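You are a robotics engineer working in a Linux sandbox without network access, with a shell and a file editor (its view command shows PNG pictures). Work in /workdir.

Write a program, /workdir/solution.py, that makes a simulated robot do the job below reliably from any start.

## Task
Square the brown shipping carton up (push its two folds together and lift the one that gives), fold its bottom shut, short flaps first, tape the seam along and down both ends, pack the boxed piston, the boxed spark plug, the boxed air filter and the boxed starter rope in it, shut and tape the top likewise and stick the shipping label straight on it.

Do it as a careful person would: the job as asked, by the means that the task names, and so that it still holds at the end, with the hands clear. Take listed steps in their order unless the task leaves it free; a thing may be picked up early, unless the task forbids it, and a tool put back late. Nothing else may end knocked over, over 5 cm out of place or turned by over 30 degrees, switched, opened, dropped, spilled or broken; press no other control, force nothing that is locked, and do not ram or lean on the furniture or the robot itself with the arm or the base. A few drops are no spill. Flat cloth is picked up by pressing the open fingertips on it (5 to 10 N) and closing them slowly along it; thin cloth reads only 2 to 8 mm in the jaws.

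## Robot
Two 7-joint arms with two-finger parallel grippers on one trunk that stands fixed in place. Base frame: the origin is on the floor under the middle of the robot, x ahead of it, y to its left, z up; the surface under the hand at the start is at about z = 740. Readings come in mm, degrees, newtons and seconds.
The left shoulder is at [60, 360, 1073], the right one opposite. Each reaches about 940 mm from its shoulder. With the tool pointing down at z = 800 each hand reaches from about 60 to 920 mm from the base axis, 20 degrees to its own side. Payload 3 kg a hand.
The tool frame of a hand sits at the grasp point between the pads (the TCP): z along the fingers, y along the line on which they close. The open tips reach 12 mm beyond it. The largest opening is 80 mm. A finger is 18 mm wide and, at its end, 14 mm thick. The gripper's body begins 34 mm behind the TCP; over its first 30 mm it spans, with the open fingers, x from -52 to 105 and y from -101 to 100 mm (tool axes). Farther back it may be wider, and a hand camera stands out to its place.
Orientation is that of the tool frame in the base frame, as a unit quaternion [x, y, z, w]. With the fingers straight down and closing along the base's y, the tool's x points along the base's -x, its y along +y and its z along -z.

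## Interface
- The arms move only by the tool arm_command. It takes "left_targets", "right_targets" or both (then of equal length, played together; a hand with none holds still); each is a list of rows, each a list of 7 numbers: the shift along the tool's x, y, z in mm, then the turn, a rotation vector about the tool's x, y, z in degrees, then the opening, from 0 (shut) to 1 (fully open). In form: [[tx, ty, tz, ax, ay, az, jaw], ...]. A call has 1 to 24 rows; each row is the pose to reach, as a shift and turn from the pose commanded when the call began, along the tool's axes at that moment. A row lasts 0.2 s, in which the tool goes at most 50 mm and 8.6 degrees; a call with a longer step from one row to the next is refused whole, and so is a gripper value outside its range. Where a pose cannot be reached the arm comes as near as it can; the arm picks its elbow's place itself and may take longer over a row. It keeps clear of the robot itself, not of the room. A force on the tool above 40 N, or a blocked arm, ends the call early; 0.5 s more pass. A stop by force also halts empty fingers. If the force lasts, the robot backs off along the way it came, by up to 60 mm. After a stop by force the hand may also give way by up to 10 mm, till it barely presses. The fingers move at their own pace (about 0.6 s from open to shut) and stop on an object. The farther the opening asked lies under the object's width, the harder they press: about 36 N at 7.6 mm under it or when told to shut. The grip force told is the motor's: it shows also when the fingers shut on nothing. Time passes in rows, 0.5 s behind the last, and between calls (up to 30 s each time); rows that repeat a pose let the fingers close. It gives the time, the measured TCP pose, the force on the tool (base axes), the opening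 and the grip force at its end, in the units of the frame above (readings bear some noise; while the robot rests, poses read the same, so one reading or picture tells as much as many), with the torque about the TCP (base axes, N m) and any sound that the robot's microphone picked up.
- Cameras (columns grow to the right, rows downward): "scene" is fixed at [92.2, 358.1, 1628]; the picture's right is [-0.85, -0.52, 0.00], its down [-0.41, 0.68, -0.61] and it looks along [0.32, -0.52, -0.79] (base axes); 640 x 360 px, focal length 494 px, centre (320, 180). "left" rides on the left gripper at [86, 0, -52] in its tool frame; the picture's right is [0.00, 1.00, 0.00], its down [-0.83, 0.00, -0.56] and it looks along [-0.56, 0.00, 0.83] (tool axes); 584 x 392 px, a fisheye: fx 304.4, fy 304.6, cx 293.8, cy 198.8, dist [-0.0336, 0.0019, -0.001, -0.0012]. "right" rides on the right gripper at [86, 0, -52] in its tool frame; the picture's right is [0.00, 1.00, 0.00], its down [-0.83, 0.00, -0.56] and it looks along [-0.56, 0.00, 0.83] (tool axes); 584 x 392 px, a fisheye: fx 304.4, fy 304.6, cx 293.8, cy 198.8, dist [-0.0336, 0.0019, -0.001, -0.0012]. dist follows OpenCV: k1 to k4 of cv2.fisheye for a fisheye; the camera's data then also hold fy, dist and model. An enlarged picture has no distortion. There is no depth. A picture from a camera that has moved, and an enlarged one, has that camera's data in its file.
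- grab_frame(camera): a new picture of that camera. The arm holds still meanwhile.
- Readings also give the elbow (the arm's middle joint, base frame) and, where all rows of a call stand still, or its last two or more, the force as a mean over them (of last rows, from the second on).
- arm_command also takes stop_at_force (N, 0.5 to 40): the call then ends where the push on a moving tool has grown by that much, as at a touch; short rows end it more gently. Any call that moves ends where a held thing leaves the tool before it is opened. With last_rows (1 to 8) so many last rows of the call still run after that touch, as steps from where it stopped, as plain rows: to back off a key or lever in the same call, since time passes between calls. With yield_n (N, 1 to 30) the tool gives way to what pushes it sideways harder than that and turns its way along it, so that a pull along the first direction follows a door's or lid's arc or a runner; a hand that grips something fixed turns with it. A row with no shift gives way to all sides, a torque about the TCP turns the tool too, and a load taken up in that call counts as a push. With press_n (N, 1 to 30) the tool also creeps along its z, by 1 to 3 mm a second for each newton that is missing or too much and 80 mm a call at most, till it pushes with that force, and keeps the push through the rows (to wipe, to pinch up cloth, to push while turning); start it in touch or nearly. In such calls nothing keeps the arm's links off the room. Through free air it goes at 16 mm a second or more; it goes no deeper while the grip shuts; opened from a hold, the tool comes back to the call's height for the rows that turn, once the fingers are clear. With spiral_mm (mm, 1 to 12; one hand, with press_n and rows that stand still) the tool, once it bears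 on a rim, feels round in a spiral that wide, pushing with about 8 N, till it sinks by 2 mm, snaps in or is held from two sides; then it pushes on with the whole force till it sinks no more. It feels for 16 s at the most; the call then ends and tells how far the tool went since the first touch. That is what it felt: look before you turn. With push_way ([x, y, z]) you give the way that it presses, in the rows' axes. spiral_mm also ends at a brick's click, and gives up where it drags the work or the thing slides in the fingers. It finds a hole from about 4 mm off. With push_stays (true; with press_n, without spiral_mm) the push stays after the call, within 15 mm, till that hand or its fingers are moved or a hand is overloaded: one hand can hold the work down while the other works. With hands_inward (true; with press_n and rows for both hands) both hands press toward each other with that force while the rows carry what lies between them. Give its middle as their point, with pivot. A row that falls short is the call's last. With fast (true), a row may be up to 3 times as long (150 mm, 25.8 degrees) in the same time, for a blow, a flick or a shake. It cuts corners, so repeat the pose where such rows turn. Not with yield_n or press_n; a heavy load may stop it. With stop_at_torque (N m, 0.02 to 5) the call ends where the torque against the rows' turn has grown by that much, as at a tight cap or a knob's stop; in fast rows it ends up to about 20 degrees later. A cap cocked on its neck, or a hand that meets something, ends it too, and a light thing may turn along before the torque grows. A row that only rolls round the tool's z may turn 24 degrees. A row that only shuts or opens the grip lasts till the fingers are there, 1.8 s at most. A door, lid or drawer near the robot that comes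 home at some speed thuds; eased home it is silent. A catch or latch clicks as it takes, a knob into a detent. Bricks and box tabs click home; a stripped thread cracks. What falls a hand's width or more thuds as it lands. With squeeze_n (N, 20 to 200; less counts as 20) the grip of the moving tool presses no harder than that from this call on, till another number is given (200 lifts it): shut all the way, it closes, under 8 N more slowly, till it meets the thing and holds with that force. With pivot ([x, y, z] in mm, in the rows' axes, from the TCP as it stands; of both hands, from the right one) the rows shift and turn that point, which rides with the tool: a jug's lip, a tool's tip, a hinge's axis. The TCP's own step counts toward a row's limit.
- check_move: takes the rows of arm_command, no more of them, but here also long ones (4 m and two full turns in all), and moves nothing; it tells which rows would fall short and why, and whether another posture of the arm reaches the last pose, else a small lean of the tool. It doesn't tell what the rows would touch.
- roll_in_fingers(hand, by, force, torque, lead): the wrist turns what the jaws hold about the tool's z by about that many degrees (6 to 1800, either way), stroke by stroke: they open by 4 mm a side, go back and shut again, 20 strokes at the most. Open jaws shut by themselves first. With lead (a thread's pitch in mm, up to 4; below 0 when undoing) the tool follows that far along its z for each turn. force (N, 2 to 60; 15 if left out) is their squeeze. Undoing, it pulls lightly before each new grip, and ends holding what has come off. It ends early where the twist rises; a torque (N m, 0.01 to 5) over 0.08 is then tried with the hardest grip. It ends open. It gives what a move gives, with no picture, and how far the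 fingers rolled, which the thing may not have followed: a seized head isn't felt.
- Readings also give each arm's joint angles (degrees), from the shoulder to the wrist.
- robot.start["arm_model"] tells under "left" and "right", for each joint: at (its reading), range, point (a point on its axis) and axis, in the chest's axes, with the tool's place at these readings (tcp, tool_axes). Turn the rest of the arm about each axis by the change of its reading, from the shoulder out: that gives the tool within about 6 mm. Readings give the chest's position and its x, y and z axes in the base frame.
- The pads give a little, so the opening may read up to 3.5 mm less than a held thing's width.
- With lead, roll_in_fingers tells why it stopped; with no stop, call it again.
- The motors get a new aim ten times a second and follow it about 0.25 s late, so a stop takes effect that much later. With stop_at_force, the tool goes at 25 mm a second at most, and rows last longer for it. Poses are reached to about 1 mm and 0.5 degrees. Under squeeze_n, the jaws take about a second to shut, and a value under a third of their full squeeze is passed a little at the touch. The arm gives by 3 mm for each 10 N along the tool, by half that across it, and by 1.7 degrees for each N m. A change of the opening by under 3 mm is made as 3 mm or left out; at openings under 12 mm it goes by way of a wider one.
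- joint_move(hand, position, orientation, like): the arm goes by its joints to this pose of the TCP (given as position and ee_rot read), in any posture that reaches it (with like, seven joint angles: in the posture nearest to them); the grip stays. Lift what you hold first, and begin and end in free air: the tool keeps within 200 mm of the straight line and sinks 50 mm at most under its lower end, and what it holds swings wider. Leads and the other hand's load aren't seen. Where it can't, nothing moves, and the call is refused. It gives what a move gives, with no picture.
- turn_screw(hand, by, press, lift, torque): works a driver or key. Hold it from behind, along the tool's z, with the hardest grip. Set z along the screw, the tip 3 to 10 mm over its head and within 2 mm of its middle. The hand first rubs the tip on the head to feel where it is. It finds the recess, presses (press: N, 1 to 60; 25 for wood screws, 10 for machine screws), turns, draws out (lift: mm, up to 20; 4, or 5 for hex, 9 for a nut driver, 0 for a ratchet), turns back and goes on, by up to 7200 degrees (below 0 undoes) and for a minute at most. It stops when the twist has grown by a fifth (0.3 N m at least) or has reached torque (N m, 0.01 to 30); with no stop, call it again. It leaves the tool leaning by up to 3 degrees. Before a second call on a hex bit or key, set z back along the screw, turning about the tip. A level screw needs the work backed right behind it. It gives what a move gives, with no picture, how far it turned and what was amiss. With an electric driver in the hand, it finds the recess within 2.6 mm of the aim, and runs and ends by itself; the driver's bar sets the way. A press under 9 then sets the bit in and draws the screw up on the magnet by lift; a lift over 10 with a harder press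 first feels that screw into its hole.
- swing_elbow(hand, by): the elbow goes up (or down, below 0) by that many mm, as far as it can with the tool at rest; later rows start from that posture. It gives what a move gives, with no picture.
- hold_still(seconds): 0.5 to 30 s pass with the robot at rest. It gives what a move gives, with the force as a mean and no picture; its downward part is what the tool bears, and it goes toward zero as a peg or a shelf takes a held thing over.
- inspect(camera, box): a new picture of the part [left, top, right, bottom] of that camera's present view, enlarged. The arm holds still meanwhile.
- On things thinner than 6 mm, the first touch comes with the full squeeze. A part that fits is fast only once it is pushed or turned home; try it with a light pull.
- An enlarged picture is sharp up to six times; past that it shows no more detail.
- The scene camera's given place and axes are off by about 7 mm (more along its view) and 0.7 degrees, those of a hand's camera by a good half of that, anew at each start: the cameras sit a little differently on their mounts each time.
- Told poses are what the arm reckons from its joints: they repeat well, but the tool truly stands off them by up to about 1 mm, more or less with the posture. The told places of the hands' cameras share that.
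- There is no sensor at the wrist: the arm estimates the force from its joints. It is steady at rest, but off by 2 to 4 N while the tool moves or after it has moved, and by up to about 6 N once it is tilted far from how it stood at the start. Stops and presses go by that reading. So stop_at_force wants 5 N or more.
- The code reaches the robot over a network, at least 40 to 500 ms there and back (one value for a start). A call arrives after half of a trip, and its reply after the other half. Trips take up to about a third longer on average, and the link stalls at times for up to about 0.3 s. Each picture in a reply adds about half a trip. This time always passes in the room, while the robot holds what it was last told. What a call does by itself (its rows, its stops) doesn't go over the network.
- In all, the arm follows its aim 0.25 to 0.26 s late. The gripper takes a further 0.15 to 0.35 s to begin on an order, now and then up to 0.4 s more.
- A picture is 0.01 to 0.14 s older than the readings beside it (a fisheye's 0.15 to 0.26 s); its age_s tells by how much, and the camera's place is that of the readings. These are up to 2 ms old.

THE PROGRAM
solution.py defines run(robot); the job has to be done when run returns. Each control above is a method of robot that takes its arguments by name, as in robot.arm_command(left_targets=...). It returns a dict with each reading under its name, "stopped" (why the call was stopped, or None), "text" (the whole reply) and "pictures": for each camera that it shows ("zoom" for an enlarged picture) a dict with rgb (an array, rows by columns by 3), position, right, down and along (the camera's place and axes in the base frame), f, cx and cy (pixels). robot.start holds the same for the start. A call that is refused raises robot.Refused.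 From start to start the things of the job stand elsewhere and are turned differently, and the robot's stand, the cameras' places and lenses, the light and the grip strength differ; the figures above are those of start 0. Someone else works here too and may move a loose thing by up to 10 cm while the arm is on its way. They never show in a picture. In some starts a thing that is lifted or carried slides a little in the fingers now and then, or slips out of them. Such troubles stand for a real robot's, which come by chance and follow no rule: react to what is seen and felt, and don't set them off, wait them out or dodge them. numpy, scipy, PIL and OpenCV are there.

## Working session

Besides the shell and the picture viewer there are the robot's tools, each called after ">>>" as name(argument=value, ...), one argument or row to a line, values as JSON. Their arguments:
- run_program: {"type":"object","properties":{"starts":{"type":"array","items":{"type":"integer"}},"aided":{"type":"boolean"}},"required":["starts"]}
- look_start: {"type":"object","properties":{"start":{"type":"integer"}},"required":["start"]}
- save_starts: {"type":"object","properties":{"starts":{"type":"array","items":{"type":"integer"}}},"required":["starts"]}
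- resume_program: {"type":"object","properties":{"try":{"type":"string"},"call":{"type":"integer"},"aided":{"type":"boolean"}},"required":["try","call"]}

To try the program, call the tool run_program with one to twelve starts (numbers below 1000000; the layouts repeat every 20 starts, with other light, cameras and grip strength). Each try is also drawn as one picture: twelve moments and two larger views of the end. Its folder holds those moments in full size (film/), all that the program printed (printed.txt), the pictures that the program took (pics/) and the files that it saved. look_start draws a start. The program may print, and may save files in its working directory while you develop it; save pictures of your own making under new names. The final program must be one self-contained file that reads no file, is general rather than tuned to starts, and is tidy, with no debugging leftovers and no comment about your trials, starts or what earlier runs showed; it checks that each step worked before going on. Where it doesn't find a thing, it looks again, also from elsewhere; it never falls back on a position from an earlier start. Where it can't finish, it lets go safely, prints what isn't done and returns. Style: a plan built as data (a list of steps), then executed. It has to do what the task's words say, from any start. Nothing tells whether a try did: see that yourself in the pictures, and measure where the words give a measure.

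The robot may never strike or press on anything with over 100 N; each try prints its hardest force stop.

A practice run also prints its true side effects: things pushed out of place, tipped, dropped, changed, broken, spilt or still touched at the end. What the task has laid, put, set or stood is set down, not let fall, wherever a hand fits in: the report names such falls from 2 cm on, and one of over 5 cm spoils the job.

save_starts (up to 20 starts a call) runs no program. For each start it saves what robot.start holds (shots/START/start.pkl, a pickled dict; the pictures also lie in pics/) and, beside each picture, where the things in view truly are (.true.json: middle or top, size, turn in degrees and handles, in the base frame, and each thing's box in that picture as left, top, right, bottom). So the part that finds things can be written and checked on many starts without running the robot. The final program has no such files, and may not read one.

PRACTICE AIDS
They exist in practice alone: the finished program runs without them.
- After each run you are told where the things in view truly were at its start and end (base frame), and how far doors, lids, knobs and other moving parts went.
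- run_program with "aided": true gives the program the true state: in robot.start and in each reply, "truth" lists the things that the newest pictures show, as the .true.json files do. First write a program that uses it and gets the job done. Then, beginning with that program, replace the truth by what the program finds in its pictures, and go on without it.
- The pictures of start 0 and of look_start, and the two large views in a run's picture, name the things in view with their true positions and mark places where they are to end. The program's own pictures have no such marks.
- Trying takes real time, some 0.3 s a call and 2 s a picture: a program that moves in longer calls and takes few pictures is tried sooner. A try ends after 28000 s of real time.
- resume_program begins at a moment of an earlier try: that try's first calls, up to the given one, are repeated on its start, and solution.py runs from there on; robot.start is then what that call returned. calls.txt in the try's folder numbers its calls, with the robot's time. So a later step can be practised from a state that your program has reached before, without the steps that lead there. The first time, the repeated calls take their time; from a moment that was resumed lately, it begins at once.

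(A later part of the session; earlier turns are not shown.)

>>> run_program(
  starts=[904,907,908,911,912,913,915,918,902,905,916,919],
)

```text
start 904: the program ran to its end; ended at 1259 s after 537 calls; force stops 0; side effects: none; picture: runs/101_start904/film.png
truly, at the start (base frame, mm): brown shipping carton middle [589.0, -122.0, 742.0], turned -97.0 degrees; boxed piston middle [440.0, 63.0, 768.0], turned 103.0 degrees; brown shipping carton inside top [544.0, -117.0, 828.0], turned -97.0 degrees; boxed spark plug middle [629.0, 345.0, 753.0], turned -25.0 degrees; boxed air filter middle [636.0, 242.0, 757.0], turned 171.0 degrees; boxed starter rope middle [528.0, 166.0, 755.0], turned 108.0 degrees; shipping label middle [710.0, 98.0, 815.0], turned -94.0 degrees; brown shipping carton back bottom flap middle [476.0, -280.0, 752.0], turned to 0.0 degrees (shut 90.0, open 0.0); brown shipping carton back wall middle [569.0, -291.0, 752.0], turned to 178.0 degrees (shut 90.0, open 0.0); brown shipping carton front bottom flap middle [495.0, -112.0, 742.0], turned to 0.0 degrees (shut 90.0, open 0.0); brown shipping carton right bottom flap middle [476.0, -316.0, 745.0], turned to -0.0 degrees (shut 90.0, open 0.0); brown shipping carton left bottom flap middle [503.0, -77.0, 749.0], turned to 0.0 degrees (shut 90.0, open 0.0); brown shipping carton right wall middle [565.0, -326.0, 745.0], turned to 2.0 degrees (shut 90.0, open 0.0); brown shipping carton left wall middle [593.0, -87.0, 749.0], turned to 2.0 degrees (shut 90.0, open 0.0); label feeder middle [736.0, 96.0, 777.0], turned -94.0 degrees; brown shipping carton back top flap middle [662.0, -302.0, 752.0], turned to 0.0 degrees (shut 90.0, open 0.0)
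truly, at the end (base frame, mm): brown shipping carton middle [581.0, -236.0, 792.0], turned -127.0 degrees; shipping label middle [476.0, -155.0, 845.0], turned 143.0 degrees; brown shipping carton right top flap middle [461.0, -248.0, 839.0], turned to 90.8 degrees (shut 90.0, open 0.0); red tape gun middle [597.0, -508.0, 769.0], turned 1.0 degrees; brown shipping carton right wall middle [436.0, -283.0, 792.0], turned to 87.8 degrees (shut 90.0, open 0.0); brown shipping carton front top flap middle [546.0, -210.0, 843.0], turned to 90.2 degrees (shut 90.0, open 0.0)
truly, parts that move: brown shipping carton back bottom flap turns from 90 (shut) to 0 (open) degrees: 0 at the start, -1.5 to 90.3 on the way, 90 at the end; brown shipping carton back wall turns from 90 (shut) to 0 (open) degrees: 178 at the start, 45 to 178 on the way, 92.2 at the end; brown shipping carton front bottom flap turns from 90 (shut) to 0 (open) degrees: 0 at the start, 0 to 90.3 on the way, 90 at the end; brown shipping carton right bottom flap turns from 90 (shut) to 0 (open) degrees: -0 at the start, -0 to 157.1 on the way, 89.7 at the end; brown shipping carton left bottom flap turns from 90 (shut) to 0 (open) degrees: 0 at the start, -0.2 to 156.5 on the way, 89.7 at the end; brown shipping carton right wall turns from 90 (shut) to 0 (open) degrees: 2 at the start, 2 to 135 on the way, 87.8 at the end; brown shipping carton left wall turns from 90 (shut) to 0 (open) degrees: 2 at the start, 2 to 135 on the way, 87.8 at the end; brown shipping carton back top flap turns from 90 (shut) to 0 (open) degrees: 0 at the start, -4 to 90.3 on the way, 90.2 at the end
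The carton is packed, taped and labelled.

start 907: the program ran to its end; ended at 1099 s after 534 calls; force stops 0; side effects: none; picture: runs/101_start907/film.png
truly, at the start (base frame, mm): brown shipping carton middle [630.0, -45.0, 742.0], turned -90.0 degrees; boxed piston middle [482.0, 267.0, 768.0], turned -86.0 degrees; brown shipping carton inside top [585.0, -45.0, 828.0], turned -90.0 degrees; boxed spark plug middle [600.0, 364.0, 753.0], turned -82.0 degrees; boxed air filter middle [566.0, 221.0, 757.0], turned -174.0 degrees; boxed starter rope middle [736.0, 314.0, 755.0], turned 76.0 degrees; shipping label middle [770.0, 200.0, 815.0], turned -90.0 degrees; brown shipping carton back bottom flap middle [536.0, -215.0, 752.0], turned to 0.0 degrees (shut 90.0, open 0.0); brown shipping carton back wall middle [630.0, -215.0, 752.0], turned to 178.0 degrees (shut 90.0, open 0.0); brown shipping carton back top flap middle [724.0, -215.0, 752.0], turned to 0.0 degrees (shut 90.0, open 0.0); brown shipping carton front bottom flap middle [536.0, -45.0, 742.0], turned to 0.0 degrees (shut 90.0, open 0.0); brown shipping carton left bottom flap middle [540.0, -10.0, 749.0], turned to 0.0 degrees (shut 90.0, open 0.0); brown shipping carton left wall middle [630.0, -10.0, 749.0], turned to 2.0 degrees (shut 90.0, open 0.0); brown shipping carton front top flap middle [724.0, -45.0, 742.0], turned to 0.0 degrees (shut 90.0, open 0.0); brown shipping carton left top flap middle [720.0, -10.0, 749.0], turned to 0.0 degrees (shut 90.0, open 0.0); red tape gun middle [644.0, -456.0, 769.0], turned 2.0 degrees
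truly, at the end (base frame, mm): brown shipping carton middle [600.0, -235.0, 792.0], turned -129.0 degrees; shipping label middle [500.0, -155.0, 845.0], turned 141.0 degrees; brown shipping carton right top flap middle [480.0, -243.0, 838.0], turned to 91.2 degrees (shut 90.0, open 0.0); brown shipping carton right wall middle [454.0, -277.0, 792.0], turned to 87.8 degrees (shut 90.0, open 0.0); red tape gun middle [652.0, -460.0, 769.0], turned 0.0 degrees; brown shipping carton front top flap middle [567.0, -207.0, 843.0], turned to 90.2 degrees (shut 90.0, open 0.0)
truly, parts that move: brown shipping carton back bottom flap turns from 90 (shut) to 0 (open) degrees: 0 at the start, -1.5 to 90.3 on the way, 90 at the end; brown shipping carton back wall turns from 90 (shut) to 0 (open) degrees: 178 at the start, 45 to 178 on the way, 92.2 at the end; brown shipping carton back top flap turns from 90 (shut) to 0 (open) degrees: 0 at the start, -2.8 to 90.3 on the way, 90.2 at the end; brown shipping carton front bottom flap turns from 90 (shut) to 0 (open) degrees: 0 at the start, -1.4 to 90.3 on the way, 90 at the end; brown shipping carton left bottom flap turns from 90 (shut) to 0 (open) degrees: 0 at the start, 0 to 157.2 on the way, 89.7 at the end; brown shipping carton left wall turns from 90 (shut) to 0 (open) degrees: 2 at the start, 2 to 135 on the way, 87.8 at the end; brown shipping carton front top flap turns from 90 (shut) to 0 (open) degrees: 0 at the start, -2.7 to 90.3 on the way, 90.2 at the end; brown shipping carton left top flap turns from 90 (shut) to 0 (open) degrees: 0 at the start, -0.3 to 155.3 on the way, 91.7 at the end
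The carton is packed, taped and labelled.

start 908: the program ran to its end; ended at 1182 s after 560 calls; force stops 0; side effects: none; picture: runs/101_start908/film.png
truly, at the start (base frame, mm): brown shipping carton middle [483.0, -115.0, 742.0], turned -98.0 degrees; boxed piston middle [358.0, 124.0, 768.0], turned -129.0 degrees; brown shipping carton inside top [439.0, -109.0, 828.0], turned -98.0 degrees; boxed spark plug middle [373.0, 234.0, 753.0], turned -138.0 degrees; boxed air filter middle [535.0, 256.0, 757.0], turned 11.0 degrees; boxed starter rope middle [506.0, 74.0, 755.0], turned 97.0 degrees; shipping label middle [654.0, 141.0, 815.0], turned -59.0 degrees; brown shipping carton back top flap middle [551.0, -297.0, 752.0], turned to 0.0 degrees (shut 90.0, open 0.0); label feeder middle [677.0, 154.0, 777.0], turned -59.0 degrees; brown shipping carton back wall middle [458.0, -284.0, 752.0], turned to 178.0 degrees (shut 90.0, open 0.0); brown shipping carton right wall middle [453.0, -319.0, 745.0], turned to 2.0 degrees (shut 90.0, open 0.0); brown shipping carton front top flap middle [576.0, -129.0, 742.0], turned to 0.0 degrees (shut 90.0, open 0.0); carton leaflet middle [825.0, -204.0, 873.0], turned -86.0 degrees; brown shipping carton left top flap middle [577.0, -94.0, 749.0], turned to 0.0 degrees (shut 90.0, open 0.0); brown shipping carton back bottom flap middle [365.0, -270.0, 752.0], turned to 0.0 degrees (shut 90.0, open 0.0); brown shipping carton left wall middle [488.0, -81.0, 749.0], turned to 2.0 degrees (shut 90.0, open 0.0)
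truly, at the end (base frame, mm): brown shipping carton middle [546.0, -239.0, 792.0], turned -119.0 degrees; shipping label middle [428.0, -181.0, 845.0], turned 153.0 degrees; red tape gun middle [502.0, -508.0, 769.0], turned 1.0 degrees; brown shipping carton right top flap middle [429.0, -268.0, 838.0], turned to 91.1 degrees (shut 90.0, open 0.0); brown shipping carton right wall middle [410.0, -306.0, 792.0], turned to 87.8 degrees (shut 90.0, open 0.0); brown shipping carton front top flap middle [508.0, -218.0, 843.0], turned to 90.2 degrees (shut 90.0, open 0.0); brown shipping carton back top flap middle [429.0, -181.0, 843.0], turned to 90.3 degrees (shut 90.0, open 0.0)
truly, parts that move: brown shipping carton back top flap turns from 90 (shut) to 0 (open) degrees: 0 at the start, -3.4 to 90.3 on the way, 90.3 at the end; brown shipping carton back wall turns from 90 (shut) to 0 (open) degrees: 178 at the start, 45 to 178 on the way, 92.2 at the end; brown shipping carton right wall turns from 90 (shut) to 0 (open) degrees: 2 at the start, 2 to 135 on the way, 87.8 at the end; brown shipping carton front top flap turns from 90 (shut) to 0 (open) degrees: 0 at the start, -2.1 to 90.2 on the way, 90.2 at the end; brown shipping carton left top flap turns from 90 (shut) to 0 (open) degrees: 0 at the start, -0.4 to 155.5 on the way, 91.2 at the end; brown shipping carton back bottom flap turns from 90 (shut) to 0 (open) degrees: 0 at the start, -1.5 to 90.3 on the way, 90 at the end; brown shipping carton left wall turns from 90 (shut) to 0 (open) degrees: 2 at the start, 2 to 135 on the way, 87.8 at the end; brown shipping carton right bottom flap turns from 90 (shut) to 0 (open) degrees: -0 at the start, -0 to 155.4 on the way, 89.7 at the end
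Trying to pack the air filter: stopped in row 10 (left hand): the held thing left the tool; the commanded pose is now the measured one.
Trying to pack the air filter: the air filter is not in the carton.
The carton is packed, taped and labelled.

start 911: the program ran to its end; ended at 1164 s after 545 calls; force stops 0; side effects: none; picture: runs/101_start911/film.png
truly, at the start (base frame, mm): brown shipping carton middle [543.0, 16.0, 742.0], turned -73.0 degrees; boxed piston middle [728.0, 46.0, 768.0], turned 156.0 degrees; brown shipping carton inside top [500.0, 3.0, 828.0], turned -73.0 degrees; boxed spark plug middle [396.0, 196.0, 753.0], turned -42.0 degrees; boxed air filter middle [530.0, 336.0, 757.0], turned -47.0 degrees; boxed starter rope middle [552.0, 210.0, 755.0], turned -86.0 degrees; shipping label middle [665.0, 265.0, 815.0], turned -100.0 degrees; brown shipping carton back bottom flap middle [502.0, -174.0, 752.0], turned to 0.0 degrees (shut 90.0, open 0.0); brown shipping carton back wall middle [592.0, -147.0, 752.0], turned to 178.0 degrees (shut 90.0, open 0.0); label feeder middle [691.0, 260.0, 777.0], turned -100.0 degrees; brown shipping carton back top flap middle [682.0, -120.0, 752.0], turned to 0.0 degrees (shut 90.0, open 0.0); brown shipping carton front bottom flap middle [453.0, -12.0, 742.0], turned to 0.0 degrees (shut 90.0, open 0.0); brown shipping carton left bottom flap middle [446.0, 23.0, 749.0], turned to 0.0 degrees (shut 90.0, open 0.0); brown shipping carton left wall middle [532.0, 49.0, 749.0], turned to 2.0 degrees (shut 90.0, open 0.0); brown shipping carton left top flap middle [618.0, 75.0, 749.0], turned to 0.0 degrees (shut 90.0, open 0.0); red tape gun middle [544.0, -406.0,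 769.0], turned 2.0 degrees
truly, at the end (base frame, mm): brown shipping carton middle [577.0, -194.0, 792.0], turned -122.0 degrees; shipping label middle [465.0, -127.0, 845.0], turned 148.0 degrees; red tape gun middle [549.0, -405.0, 769.0], turned 2.0 degrees; brown shipping carton right top flap middle [458.0, -216.0, 839.0], turned to 90.0 degrees (shut 90.0, open 0.0); brown shipping carton right wall middle [437.0, -254.0, 792.0], turned to 87.8 degrees (shut 90.0, open 0.0); label feeder middle [691.0, 260.0, 777.0], turned -100.0 degrees
truly, parts that move: brown shipping carton back bottom flap turns from 90 (shut) to 0 (open) degrees: 0 at the start, -1.5 to 90.3 on the way, 90 at the end; brown shipping carton back wall turns from 90 (shut) to 0 (open) degrees: 178 at the start, 45 to 178 on the way, 92.2 at the end; brown shipping carton back top flap turns from 90 (shut) to 0 (open) degrees: 0 at the start, -3.3 to 90.3 on the way, 90.2 at the end; brown shipping carton front bottom flap turns from 90 (shut) to 0 (open) degrees: 0 at the start, -1.9 to 90.3 on the way, 90 at the end; brown shipping carton left bottom flap turns from 90 (shut) to 0 (open) degrees: 0 at the start, -0.3 to 154.9 on the way, 89.7 at the end; brown shipping carton left wall turns from 90 (shut) to 0 (open) degrees: 2 at the start, 2 to 135 on the way, 87.8 at the end; brown shipping carton left top flap turns from 90 (shut) to 0 (open) degrees: 0 at the start, 0 to 159.2 on the way, 92.6 at the end; brown shipping carton front top flap turns from 90 (shut) to 0 (open) degrees: 0 at the start, -2 to 90.3 on the way, 90.2 at the end
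The carton is packed, taped and labelled.

start 912: the program ran to its end; ended at 1111 s after 535 calls; force stops 0; side effects: none; picture: runs/101_start912/film.png
truly, at the start (base frame, mm): brown shipping carton middle [526.0, -108.0, 742.0], turned -63.0 degrees; boxed piston middle [702.0, 282.0, 768.0], turned 49.0 degrees; brown shipping carton inside top [486.0, -128.0, 828.0], turned -63.0 degrees; boxed spark plug middle [425.0, 104.0, 753.0], turned 106.0 degrees; boxed air filter middle [627.0, 197.0, 757.0], turned -174.0 degrees; boxed starter rope middle [506.0, 104.0, 755.0], turned 100.0 degrees; shipping label middle [733.0, 150.0, 815.0], turned -77.0 degrees; brown shipping carton front bottom flap middle [442.0, -150.0, 742.0], turned to 0.0 degrees (shut 90.0, open 0.0); brown shipping carton left bottom flap middle [430.0, -117.0, 749.0], turned to 0.0 degrees (shut 90.0, open 0.0); brown shipping carton back bottom flap middle [519.0, -302.0, 752.0], turned to 0.0 degrees (shut 90.0, open 0.0); brown shipping carton left wall middle [510.0, -77.0, 749.0], turned to 2.0 degrees (shut 90.0, open 0.0); brown shipping carton back wall middle [602.0, -260.0, 752.0], turned to 178.0 degrees (shut 90.0, open 0.0); brown shipping carton front top flap middle [610.0, -66.0, 742.0], turned to 0.0 degrees (shut 90.0, open 0.0); brown shipping carton left top flap middle [591.0, -36.0, 749.0], turned to 0.0 degrees (shut 90.0, open 0.0); brown shipping carton back top flap middle [686.0, -218.0, 752.0], turned to 0.0 degrees (shut 90.0, open 0.0); label feeder middle [758.0, 156.0, 777.0], turned -77.0 degrees
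truly, at the end (base frame, mm): brown shipping carton middle [580.0, -242.0, 792.0], turned -127.0 degrees; shipping label middle [473.0, -163.0, 845.0], turned 144.0 degrees; brown shipping carton right top flap middle [460.0, -254.0, 839.0], turned to 90.1 degrees (shut 90.0, open 0.0); brown shipping carton right wall middle [435.0, -290.0, 792.0], turned to 87.8 degrees (shut 90.0, open 0.0); red tape gun middle [600.0, -511.0, 769.0], turned 1.0 degrees; brown shipping carton front top flap middle [545.0, -216.0, 843.0], turned to 90.2 degrees (shut 90.0, open 0.0)
truly, parts that move: brown shipping carton front bottom flap turns from 90 (shut) to 0 (open) degrees: 0 at the start, -2.7 to 90.3 on the way, 90 at the end; brown shipping carton left bottom flap turns from 90 (shut) to 0 (open) degrees: 0 at the start, -0.1 to 153.3 on the way, 89.7 at the end; brown shipping carton back bottom flap turns from 90 (shut) to 0 (open) degrees: 0 at the start, -1.5 to 90.3 on the way, 90 at the end; brown shipping carton left wall turns from 90 (shut) to 0 (open) degrees: 2 at the start, 2 to 135 on the way, 87.8 at the end; brown shipping carton back wall turns from 90 (shut) to 0 (open) degrees: 178 at the start, 45 to 178 on the way, 92.2 at the end; brown shipping carton front top flap turns from 90 (shut) to 0 (open) degrees: 0 at the start, -3.1 to 90.3 on the way, 90.2 at the end; brown shipping carton left top flap turns from 90 (shut) to 0 (open) degrees: 0 at the start, -0.1 to 155.4 on the way, 91.1 at the end; brown shipping carton back top flap turns from 90 (shut) to 0 (open) degrees: 0 at the start, -3 to 90.3 on the way, 90.2 at the end
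The carton is packed, taped and labelled.

start 913: the program ran to its end; ended at 1241 s after 534 calls; force stops 0; side effects: none; picture: runs/101_start913/film.png
truly, at the start (base frame, mm): brown shipping carton middle [580.0, -95.0, 742.0], turned -90.0 degrees; boxed piston middle [519.0, 248.0, 768.0], turned -150.0 degrees; brown shipping carton inside top [535.0, -95.0, 828.0], turned -90.0 degrees; boxed spark plug middle [625.0, 142.0, 753.0], turned -115.0 degrees; boxed air filter middle [640.0, 289.0, 757.0], turned -136.0 degrees; boxed starter rope middle [502.0, 122.0, 755.0], turned 109.0 degrees; shipping label middle [720.0, 150.0, 815.0], turned -90.0 degrees; brown shipping carton back wall middle [580.0, -265.0, 752.0], turned to 178.0 degrees (shut 90.0, open 0.0); brown shipping carton left wall middle [580.0, -60.0, 749.0], turned to 2.0 degrees (shut 90.0, open 0.0); brown shipping carton back bottom flap middle [486.0, -265.0, 752.0], turned to 0.0 degrees (shut 90.0, open 0.0); brown shipping carton front bottom flap middle [486.0, -95.0, 742.0], turned to 0.0 degrees (shut 90.0, open 0.0); brown shipping carton left bottom flap middle [490.0, -60.0, 749.0], turned to 0.0 degrees (shut 90.0, open 0.0); brown shipping carton back top flap middle [674.0, -265.0, 752.0], turned to 0.0 degrees (shut 90.0, open 0.0); brown shipping carton front top flap middle [674.0, -95.0, 742.0], turned to 0.0 degrees (shut 90.0, open 0.0); brown shipping carton left top flap middle [670.0, -60.0, 749.0], turned to 0.0 degrees (shut 90.0, open 0.0); label feeder middle [746.0, 150.0, 777.0], turned -90.0 degrees
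truly, at the end (base frame, mm): brown shipping carton middle [585.0, -240.0, 792.0], turned -126.0 degrees; shipping label middle [477.0, -167.0, 845.0], turned 145.0 degrees; brown shipping carton right top flap middle [465.0, -255.0, 839.0], turned to 90.4 degrees (shut 90.0, open 0.0); brown shipping carton right wall middle [441.0, -290.0, 792.0], turned to 87.7 degrees (shut 90.0, open 0.0); red tape gun middle [597.0, -510.0, 769.0], turned 0.0 degrees; brown shipping carton front top flap middle [550.0, -214.0, 843.0], turned to 90.2 degrees (shut 90.0, open 0.0)
truly, parts that move: brown shipping carton back wall turns from 90 (shut) to 0 (open) degrees: 178 at the start, 45 to 178 on the way, 92.3 at the end; brown shipping carton left wall turns from 90 (shut) to 0 (open) degrees: 2 at the start, 2 to 135 on the way, 87.7 at the end; brown shipping carton back bottom flap turns from 90 (shut) to 0 (open) degrees: 0 at the start, -1.5 to 90.3 on the way, 90 at the end; brown shipping carton front bottom flap turns from 90 (shut) to 0 (open) degrees: 0 at the start, -1.5 to 90.3 on the way, 90 at the end; brown shipping carton left bottom flap turns from 90 (shut) to 0 (open) degrees: 0 at the start, -0.2 to 156.3 on the way, 89.7 at the end; brown shipping carton back top flap turns from 90 (shut) to 0 (open) degrees: 0 at the start, -4 to 90.3 on the way, 90.2 at the end; brown shipping carton front top flap turns from 90 (shut) to 0 (open) degrees: 0 at the start, -2.7 to 90.3 on the way, 90.2 at the end; brown shipping carton left top flap turns from 90 (shut) to 0 (open) degrees: 0 at the start, -0.6 to 156.4 on the way, 92 at the end
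The carton is packed, taped and labelled.

start 915: the program ran to its end; ended at 1142 s after 533 calls; force stops 0; side effects: none; picture: runs/101_start915/film.png
truly, at the start (base frame, mm): brown shipping carton middle [558.0, -82.0, 742.0], turned -103.0 degrees; boxed piston middle [438.0, 133.0, 768.0], turned -67.0 degrees; brown shipping carton inside top [514.0, -72.0, 828.0], turned -103.0 degrees; boxed spark plug middle [655.0, 300.0, 753.0], turned 103.0 degrees; boxed air filter middle [556.0, 242.0, 757.0], turned -158.0 degrees; boxed starter rope middle [542.0, 113.0, 755.0], turned -68.0 degrees; shipping label middle [760.0, 175.0, 815.0], turned -74.0 degrees; brown shipping carton left wall middle [566.0, -48.0, 749.0], turned to 2.0 degrees (shut 90.0, open 0.0); brown shipping carton back wall middle [520.0, -247.0, 752.0], turned to 178.0 degrees (shut 90.0, open 0.0); brown shipping carton front bottom flap middle [466.0, -61.0, 742.0], turned to 0.0 degrees (shut 90.0, open 0.0); brown shipping carton left bottom flap middle [478.0, -28.0, 749.0], turned to 0.0 degrees (shut 90.0, open 0.0); brown shipping carton back bottom flap middle [428.0, -227.0, 752.0], turned to 0.0 degrees (shut 90.0, open 0.0); brown shipping carton left top flap middle [653.0, -68.0, 749.0], turned to 0.0 degrees (shut 90.0, open 0.0); brown shipping carton front top flap middle [649.0, -103.0, 742.0], turned to 0.0 degrees (shut 90.0, open 0.0); brown shipping carton back top flap middle [611.0, -268.0, 752.0], turned to 0.0 degrees (shut 90.0, open 0.0); label feeder middle [785.0, 183.0, 777.0], turned -74.0 degrees
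truly, at the end (base frame, mm): brown shipping carton middle [585.0, -231.0, 792.0], turned -123.0 degrees; shipping label middle [474.0, -163.0, 845.0], turned 148.0 degrees; brown shipping carton right top flap middle [466.0, -251.0, 839.0], turned to 89.9 degrees (shut 90.0, open 0.0); brown shipping carton right wall middle [444.0, -288.0, 792.0], turned to 87.8 degrees (shut 90.0, open 0.0); red tape gun middle [599.0, -459.0, 769.0], turned 1.0 degrees; brown shipping carton front top flap middle [549.0, -207.0, 843.0], turned to 90.1 degrees (shut 90.0, open 0.0)
truly, parts that move: brown shipping carton left wall turns from 90 (shut) to 0 (open) degrees: 2 at the start, 2 to 135 on the way, 87.8 at the end; brown shipping carton back wall turns from 90 (shut) to 0 (open) degrees: 178 at the start, 45 to 178 on the way, 92.2 at the end; brown shipping carton front bottom flap turns from 90 (shut) to 0 (open) degrees: 0 at the start, -1.5 to 90.3 on the way, 90 at the end; brown shipping carton left bottom flap turns from 90 (shut) to 0 (open) degrees: 0 at the start, -0.4 to 155.1 on the way, 89.7 at the end; brown shipping carton back bottom flap turns from 90 (shut) to 0 (open) degrees: 0 at the start, -1.5 to 90.3 on the way, 90 at the end; brown shipping carton left top flap turns from 90 (shut) to 0 (open) degrees: 0 at the start, -0.1 to 154.4 on the way, 90.1 at the end; brown shipping carton front top flap turns from 90 (shut) to 0 (open) degrees: 0 at the start, -2.2 to 90.3 on the way, 90.1 at the end; brown shipping carton back top flap turns from 90 (shut) to 0 (open) degrees: 0 at the start, -3.2 to 90.3 on the way, 90.2 at the end
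The carton is packed, taped and labelled.

start 918: the program ran to its end; ended at 1328 s after 615 calls; force stops 0; side effects: none; picture: runs/101_start918/film.png
truly, at the start (base frame, mm): brown shipping carton middle [547.0, -132.0, 742.0], turned -78.0 degrees; boxed piston middle [510.0, 48.0, 768.0], turned 49.0 degrees; brown shipping carton inside top [504.0, -141.0, 828.0], turned -78.0 degrees; boxed spark plug middle [432.0, 210.0, 753.0], turned 66.0 degrees; boxed air filter middle [686.0, 247.0, 757.0], turned 5.0 degrees; boxed starter rope middle [636.0, 109.0, 755.0], turned -129.0 degrees; shipping label middle [752.0, 130.0, 815.0], turned -95.0 degrees; brown shipping carton back top flap middle [674.0, -278.0, 752.0], turned to 0.0 degrees (shut 90.0, open 0.0); brown shipping carton back wall middle [582.0, -298.0, 752.0], turned to 178.0 degrees (shut 90.0, open 0.0); label feeder middle [778.0, 127.0, 777.0], turned -95.0 degrees; brown shipping carton right wall middle [590.0, -333.0, 745.0], turned to 2.0 degrees (shut 90.0, open 0.0); brown shipping carton back bottom flap middle [491.0, -317.0, 752.0], turned to 0.0 degrees (shut 90.0, open 0.0); brown shipping carton front top flap middle [639.0, -112.0, 742.0], turned to 0.0 degrees (shut 90.0, open 0.0); carton leaflet middle [900.0, -353.0, 873.0], turned -87.0 degrees; brown shipping carton right bottom flap middle [502.0, -351.0, 745.0], turned to -0.0 degrees (shut 90.0, open 0.0); brown shipping carton left top flap middle [628.0, -79.0, 749.0], turned to 0.0 degrees (shut 90.0, open 0.0)
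truly, at the end (base frame, mm): brown shipping carton middle [580.0, -242.0, 792.0], turned -127.0 degrees; shipping label middle [473.0, -170.0, 845.0], turned 143.0 degrees; brown shipping carton right top flap middle [460.0, -255.0, 839.0], turned to 90.4 degrees (shut 90.0, open 0.0); brown shipping carton right wall middle [436.0, -290.0, 792.0], turned to 87.8 degrees (shut 90.0, open 0.0); red tape gun middle [601.0, -515.0, 769.0], turned 1.0 degrees; brown shipping carton front top flap middle [545.0, -216.0, 843.0], turned to 90.2 degrees (shut 90.0, open 0.0)
truly, parts that move: brown shipping carton back top flap turns from 90 (shut) to 0 (open) degrees: 0 at the start, -2.2 to 90.3 on the way, 90.2 at the end; brown shipping carton back wall turns from 90 (shut) to 0 (open) degrees: 178 at the start, 45 to 178 on the way, 92.2 at the end; brown shipping carton right wall turns from 90 (shut) to 0 (open) degrees: 2 at the start, 2 to 135 on the way, 87.8 at the end; brown shipping carton back bottom flap turns from 90 (shut) to 0 (open) degrees: 0 at the start, -1.5 to 90.3 on the way, 90 at the end; brown shipping carton front top flap turns from 90 (shut) to 0 (open) degrees: 0 at the start, -2.7 to 90.3 on the way, 90.2 at the end; brown shipping carton right bottom flap turns from 90 (shut) to 0 (open) degrees: -0 at the start, -0 to 164.3 on the way, 89.7 at the end; brown shipping carton left top flap turns from 90 (shut) to 0 (open) degrees: 0 at the start, -0.3 to 155.9 on the way, 90.9 at the end; brown shipping carton front bottom flap turns from 90 (shut) to 0 (open) degrees: 0 at the start, -1.8 to 90.3 on the way, 90 at the end
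Trying to tape the bottom: stopped in row 19 (right hand): the held thing left the tool; the commanded pose is now the measured one.
Trying to tape the top: the tape does not take on the carton.
Trying to tape the top: the seam is not taped.
The carton is packed, taped and labelled.

start 902: the program ran to its end; ended at 918 s after 390 calls; force stops 0; side effects: none; picture: runs/101_start902/film.png
truly, at the start (base frame, mm): brown shipping carton middle [400.0, -113.0, 742.0], turned -81.0 degrees; boxed piston middle [337.0, 72.0, 768.0], turned -147.0 degrees; brown shipping carton inside top [356.0, -120.0, 828.0], turned -81.0 degrees; boxed spark plug middle [286.0, 224.0, 753.0], turned -74.0 degrees; boxed air filter middle [413.0, 319.0, 757.0], turned -176.0 degrees; boxed starter rope middle [450.0, 114.0, 755.0], turned 18.0 degrees; shipping label middle [567.0, 167.0, 815.0], turned -97.0 degrees; carton leaflet middle [759.0, -203.0, 873.0], turned -102.0 degrees; brown shipping carton back top flap middle [519.0, -266.0, 752.0], turned to 0.0 degrees (shut 90.0, open 0.0); brown shipping carton front top flap middle [492.0, -98.0, 742.0], turned to 0.0 degrees (shut 90.0, open 0.0); brown shipping carton left top flap middle [483.0, -64.0, 749.0], turned to 0.0 degrees (shut 90.0, open 0.0); brown shipping carton back wall middle [426.0, -280.0, 752.0], turned to 178.0 degrees (shut 90.0, open 0.0); label feeder middle [593.0, 164.0, 777.0], turned -97.0 degrees; brown shipping carton left wall middle [394.0, -78.0, 749.0], turned to 2.0 degrees (shut 90.0, open 0.0); brown shipping carton back bottom flap middle [334.0, -295.0, 752.0], turned to 0.0 degrees (shut 90.0, open 0.0); brown shipping carton front bottom flap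 middle [307.0, -127.0, 742.0], turned to 0.0 degrees (shut 90.0, open 0.0)
truly, at the end (base frame, mm): brown shipping carton middle [360.0, -170.0, 876.0], turned -105.0 degrees; boxed piston middle [337.0, 72.0, 768.0], turned -147.0 degrees; brown shipping carton inside top [444.0, -192.0, 921.0], turned -105.0 degrees; boxed spark plug middle [286.0, 224.0, 753.0], turned -74.0 degrees; boxed air filter middle [413.0, 319.0, 757.0], turned -176.0 degrees; boxed starter rope middle [450.0, 114.0, 755.0], turned 18.0 degrees; shipping label middle [567.0, 167.0, 815.0], turned -97.0 degrees; brown shipping carton right bottom flap middle [424.0, -272.0, 923.0], turned to 90.3 degrees (shut 90.0, open 0.0); brown shipping carton right wall middle [412.0, -313.0, 876.0], turned to 87.8 degrees (shut 90.0, open 0.0); brown shipping carton back bottom flap middle [493.0, -212.0, 954.0], turned to 51.9 degrees (shut 90.0, open 0.0); red tape gun middle [447.0, -508.0, 769.0], turned -4.0 degrees; brown shipping carton front bottom flap middle [393.0, -179.0, 954.0], turned to 51.9 degrees (shut 90.0, open 0.0); brown shipping carton right top flap middle [412.0, -313.0, 787.0], turned to 0.0 degrees (shut 90.0, open 0.0); brown shipping carton back wall middle [526.0, -221.0, 876.0], turned to 92.2 degrees (shut 90.0, open 0.0); label feeder middle [593.0, 164.0, 777.0], turned -97.0 degrees
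truly, parts that move: brown shipping carton back top flap turns from 90 (shut) to 0 (open) degrees: 0 at the start, -2.6 to 6.5 on the way, 1.2 at the end; brown shipping carton front top flap turns from 90 (shut) to 0 (open) degrees: 0 at the start, -2.4 to 6.1 on the way, 1.1 at the end; brown shipping carton left top flap turns from 90 (shut) to 0 (open) degrees: 0 at the start, 0 to 0 on the way, -0 at the end; brown shipping carton back wall turns from 90 (shut) to 0 (open) degrees: 178 at the start, 45 to 178 on the way, 92.2 at the end; brown shipping carton left wall turns from 90 (shut) to 0 (open) degrees: 2 at the start, 2 to 135 on the way, 87.8 at the end; brown shipping carton back bottom flap turns from 90 (shut) to 0 (open) degrees: 0 at the start, -1.5 to 88.9 on the way, 51.9 at the end; brown shipping carton front bottom flap turns from 90 (shut) to 0 (open) degrees: 0 at the start, -1.6 to 89 on the way, 51.9 at the end; brown shipping carton right wall turns from 90 (shut) to 0 (open) degrees: 2 at the start, 2 to 87.8 on the way, 87.8 at the end
Trying to tape the bottom: the left arm finds no way there.
Trying to tape the bottom: the seam is not taped.
Trying to tape the bottom: the left arm finds no way there.
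Trying to tape the bottom: the seam is not taped.
Trying to tape the bottom: the left arm finds no way there.
Trying to tape the bottom: the seam is not taped.
Trying to tape the bottom: the left arm finds no way there.
Trying to tape the bottom: the seam is not taped.
Trying to tape the bottom: the left arm finds no way there.
Trying to tape the bottom: the seam is not taped.
Trying to tape the bottom: the left arm finds no way there.
Trying to tape the bottom: the seam is not taped.
Not done: tape the bottom; have the tape gun back in its place; turn the carton upright; pack the piston; pack the spark plug; pack the air filter; pack the starter rope; fold the first short top flap; fold the second short top flap; fold the first long top flap; fold the second long top flap; tape the top; have the tape gun back in its place; lay the label on; press the label down; clear the hands.

start 905: the program ran to its end; ended at 1136 s after 564 calls; force stops 0; side effects: none; picture: runs/101_start905/film.png
truly, at the start (base frame, mm): brown shipping carton middle [390.0, -67.0, 742.0], turned -90.0 degrees; boxed piston middle [473.0, 143.0, 768.0], turned -25.0 degrees; brown shipping carton inside top [345.0, -67.0, 828.0], turned -90.0 degrees; boxed spark plug middle [376.0, 122.0, 753.0], turned 89.0 degrees; boxed air filter middle [414.0, 241.0, 757.0], turned -115.0 degrees; boxed starter rope middle [507.0, 383.0, 755.0], turned -95.0 degrees; shipping label middle [657.0, 141.0, 815.0], turned -54.0 degrees; carton leaflet middle [785.0, -231.0, 873.0], turned -96.0 degrees; label feeder middle [678.0, 157.0, 777.0], turned -54.0 degrees; brown shipping carton back top flap middle [483.0, -238.0, 752.0], turned to 0.0 degrees (shut 90.0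, open 0.0); brown shipping carton front top flap middle [483.0, -68.0, 742.0], turned to 0.0 degrees (shut 90.0, open 0.0); brown shipping carton left top flap middle [480.0, -32.0, 749.0], turned to 0.0 degrees (shut 90.0, open 0.0); brown shipping carton right top flap middle [479.0, -273.0, 745.0], turned to -0.0 degrees (shut 90.0, open 0.0); brown shipping carton back wall middle [389.0, -237.0, 752.0], turned to 178.0 degrees (shut 90.0, open 0.0); brown shipping carton left wall middle [390.0, -32.0, 749.0], turned to 2.0 degrees (shut 90.0, open 0.0); brown shipping carton right wall middle [389.0, -273.0, 745.0], turned to 2.0 degrees (shut 90.0, open 0.0)
truly, at the end (base frame, mm): brown shipping carton middle [550.0, -241.0, 792.0], turned -119.0 degrees; shipping label middle [434.0, -187.0, 845.0], turned 153.0 degrees; red tape gun middle [499.0, -460.0, 769.0], turned 2.0 degrees; brown shipping carton right top flap middle [434.0, -270.0, 839.0], turned to 89.9 degrees (shut 90.0, open 0.0); brown shipping carton right wall middle [414.0, -309.0, 792.0], turned to 87.8 degrees (shut 90.0, open 0.0); brown shipping carton front top flap middle [513.0, -220.0, 843.0], turned to 90.2 degrees (shut 90.0, open 0.0); brown shipping carton back top flap middle [433.0, -184.0, 843.0], turned to 90.2 degrees (shut 90.0, open 0.0)
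truly, parts that move: brown shipping carton back top flap turns from 90 (shut) to 0 (open) degrees: 0 at the start, -2.2 to 90.3 on the way, 90.2 at the end; brown shipping carton front top flap turns from 90 (shut) to 0 (open) degrees: 0 at the start, -2.1 to 90.3 on the way, 90.2 at the end; brown shipping carton left top flap turns from 90 (shut) to 0 (open) degrees: 0 at the start, -0.5 to 152.8 on the way, 89.9 at the end; brown shipping carton right top flap turns from 90 (shut) to 0 (open) degrees: -0 at the start, -0 to 153 on the way, 89.9 at the end; brown shipping carton back wall turns from 90 (shut) to 0 (open) degrees: 178 at the start, 45 to 178 on the way, 92.2 at the end; brown shipping carton left wall turns from 90 (shut) to 0 (open) degrees: 2 at the start, 2 to 135 on the way, 87.8 at the end; brown shipping carton right wall turns from 90 (shut) to 0 (open) degrees: 2 at the start, 2 to 135 on the way, 87.8 at the end; brown shipping carton right bottom flap turns from 90 (shut) to 0 (open) degrees: -0 at the start, -0 to 155.4 on the way, 89.7 at the end
Trying to pack the piston: stopped in row 5 (left hand): the held thing left the tool; the commanded pose is now the measured one.
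Trying to pack the piston: the piston is not in the carton.
The carton is packed, taped and labelled.

start 916: the program ran to its end; ended at 1168 s after 531 calls; force stops 0; side effects: none; picture: runs/101_start916/film.png
truly, at the start (base frame, mm): brown shipping carton middle [429.0, -137.0, 742.0], turned -95.0 degrees; boxed piston middle [339.0, 64.0, 768.0], turned -28.0 degrees; brown shipping carton inside top [385.0, -133.0, 828.0], turned -95.0 degrees; boxed spark plug middle [332.0, 168.0, 753.0], turned 100.0 degrees; boxed air filter middle [539.0, 292.0, 757.0], turned -178.0 degrees; boxed starter rope middle [482.0, 113.0, 755.0], turned 58.0 degrees; shipping label middle [686.0, 93.0, 815.0], turned -66.0 degrees; brown shipping carton back top flap middle [508.0, -315.0, 752.0], turned to 0.0 degrees (shut 90.0, open 0.0); brown shipping carton back wall middle [414.0, -306.0, 752.0], turned to 178.0 degrees (shut 90.0, open 0.0); brown shipping carton front top flap middle [523.0, -145.0, 742.0], turned to 0.0 degrees (shut 90.0, open 0.0); brown shipping carton left top flap middle [522.0, -110.0, 749.0], turned to 0.0 degrees (shut 90.0, open 0.0); brown shipping carton back bottom flap middle [321.0, -298.0, 752.0], turned to 0.0 degrees (shut 90.0, open 0.0); brown shipping carton left wall middle [433.0, -102.0, 749.0], turned to 2.0 degrees (shut 90.0, open 0.0); label feeder middle [709.0, 104.0, 777.0], turned -66.0 degrees; red tape gun middle [494.0, -506.0, 769.0], turned 2.0 degrees; brown shipping carton front bottom flap middle [336.0, -129.0, 742.0], turned to 0.0 degrees (shut 90.0, open 0.0)
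truly, at the end (base frame, mm): brown shipping carton middle [546.0, -232.0, 792.0], turned -117.0 degrees; shipping label middle [430.0, -177.0, 845.0], turned 153.0 degrees; red tape gun middle [498.0, -510.0, 769.0], turned 1.0 degrees; brown shipping carton right top flap middle [430.0, -265.0, 839.0], turned to 90.8 degrees (shut 90.0, open 0.0); brown shipping carton right wall middle [412.0, -304.0, 792.0], turned to 87.8 degrees (shut 90.0, open 0.0); brown shipping carton front top flap middle [507.0, -212.0, 843.0], turned to 90.2 degrees (shut 90.0, open 0.0); brown shipping carton back top flap middle [427.0, -178.0, 843.0], turned to 90.3 degrees (shut 90.0, open 0.0)
truly, parts that move: brown shipping carton back top flap turns from 90 (shut) to 0 (open) degrees: 0 at the start, -2.7 to 90.3 on the way, 90.3 at the end; brown shipping carton back wall turns from 90 (shut) to 0 (open) degrees: 178 at the start, 45 to 178 on the way, 92.2 at the end; brown shipping carton front top flap turns from 90 (shut) to 0 (open) degrees: 0 at the start, -2.4 to 90.3 on the way, 90.2 at the end; brown shipping carton left top flap turns from 90 (shut) to 0 (open) degrees: 0 at the start, -0.2 to 154.9 on the way, 90.9 at the end; brown shipping carton back bottom flap turns from 90 (shut) to 0 (open) degrees: 0 at the start, -1.4 to 90.3 on the way, 90 at the end; brown shipping carton left wall turns from 90 (shut) to 0 (open) degrees: 2 at the start, 2 to 135 on the way, 87.8 at the end; brown shipping carton front bottom flap turns from 90 (shut) to 0 (open) degrees: 0 at the start, -1.5 to 90.3 on the way, 90 at the end; brown shipping carton left bottom flap turns from 90 (shut) to 0 (open) degrees: 0 at the start, -0.5 to 156.6 on the way, 89.7 at the end
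The carton is packed, taped and labelled.

start 919: the program ran to its end; ended at 1194 s after 573 calls; force stops 0; side effects: none; picture: runs/101_start919/film.png
truly, at the start (base frame, mm): brown shipping carton middle [625.0, -93.0, 742.0], turned -107.0 degrees; boxed piston middle [496.0, 129.0, 768.0], turned 58.0 degrees; brown shipping carton inside top [583.0, -80.0, 828.0], turned -107.0 degrees; boxed spark plug middle [448.0, 313.0, 753.0], turned -64.0 degrees; boxed air filter middle [547.0, 309.0, 757.0], turned 109.0 degrees; boxed starter rope middle [579.0, 135.0, 755.0], turned -175.0 degrees; shipping label middle [676.0, 149.0, 815.0], turned -105.0 degrees; brown shipping carton back wall middle [576.0, -255.0, 752.0], turned to 178.0 degrees (shut 90.0, open 0.0); brown shipping carton back bottom flap middle [487.0, -228.0, 752.0], turned to 0.0 degrees (shut 90.0, open 0.0); brown shipping carton back top flap middle [666.0, -282.0, 752.0], turned to 0.0 degrees (shut 90.0, open 0.0); brown shipping carton front bottom flap middle [535.0, -66.0, 742.0], turned to 0.0 degrees (shut 90.0, open 0.0); brown shipping carton left wall middle [635.0, -59.0, 749.0], turned to 2.0 degrees (shut 90.0, open 0.0); brown shipping carton left bottom flap middle [549.0, -33.0, 749.0], turned to 0.0 degrees (shut 90.0, open 0.0); label feeder middle [701.0, 142.0, 777.0], turned -105.0 degrees; brown shipping carton front top flap middle [715.0, -119.0, 742.0], turned to 0.0 degrees (shut 90.0, open 0.0); brown shipping carton left top flap middle [721.0, -85.0, 749.0], turned to 0.0 degrees (shut 90.0, open 0.0)
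truly, at the end (base frame, mm): brown shipping carton middle [585.0, -231.0, 792.0], turned -125.0 degrees; shipping label middle [476.0, -163.0, 845.0], turned 146.0 degrees; brown shipping carton right top flap middle [465.0, -247.0, 839.0], turned to 90.0 degrees (shut 90.0, open 0.0); red tape gun middle [601.0, -507.0, 769.0], turned 1.0 degrees; brown shipping carton right wall middle [442.0, -283.0, 792.0], turned to 87.8 degrees (shut 90.0, open 0.0); brown shipping carton front top flap middle [549.0, -206.0, 843.0], turned to 90.2 degrees (shut 90.0, open 0.0)
truly, parts that move: brown shipping carton back wall turns from 90 (shut) to 0 (open) degrees: 178 at the start, 45 to 178 on the way, 92.2 at the end; brown shipping carton back bottom flap turns from 90 (shut) to 0 (open) degrees: 0 at the start, -1.5 to 90.3 on the way, 90 at the end; brown shipping carton back top flap turns from 90 (shut) to 0 (open) degrees: 0 at the start, -3.2 to 90.3 on the way, 90.2 at the end; brown shipping carton front bottom flap turns from 90 (shut) to 0 (open) degrees: 0 at the start, -1.5 to 90.3 on the way, 90 at the end; brown shipping carton left wall turns from 90 (shut) to 0 (open) degrees: 2 at the start, 2 to 135 on the way, 87.8 at the end; brown shipping carton left bottom flap turns from 90 (shut) to 0 (open) degrees: 0 at the start, -0.2 to 155.7 on the way, 89.7 at the end; brown shipping carton front top flap turns from 90 (shut) to 0 (open) degrees: 0 at the start, -2.3 to 90.3 on the way, 90.2 at the end; brown shipping carton left top flap turns from 90 (shut) to 0 (open) degrees: 0 at the start, -0.4 to 157.2 on the way, 91.6 at the end
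Trying to pack the piston: the piston is not in the hand.
Trying to pack the piston: the piston is not in the carton.
The carton is packed, taped and labelled.
```

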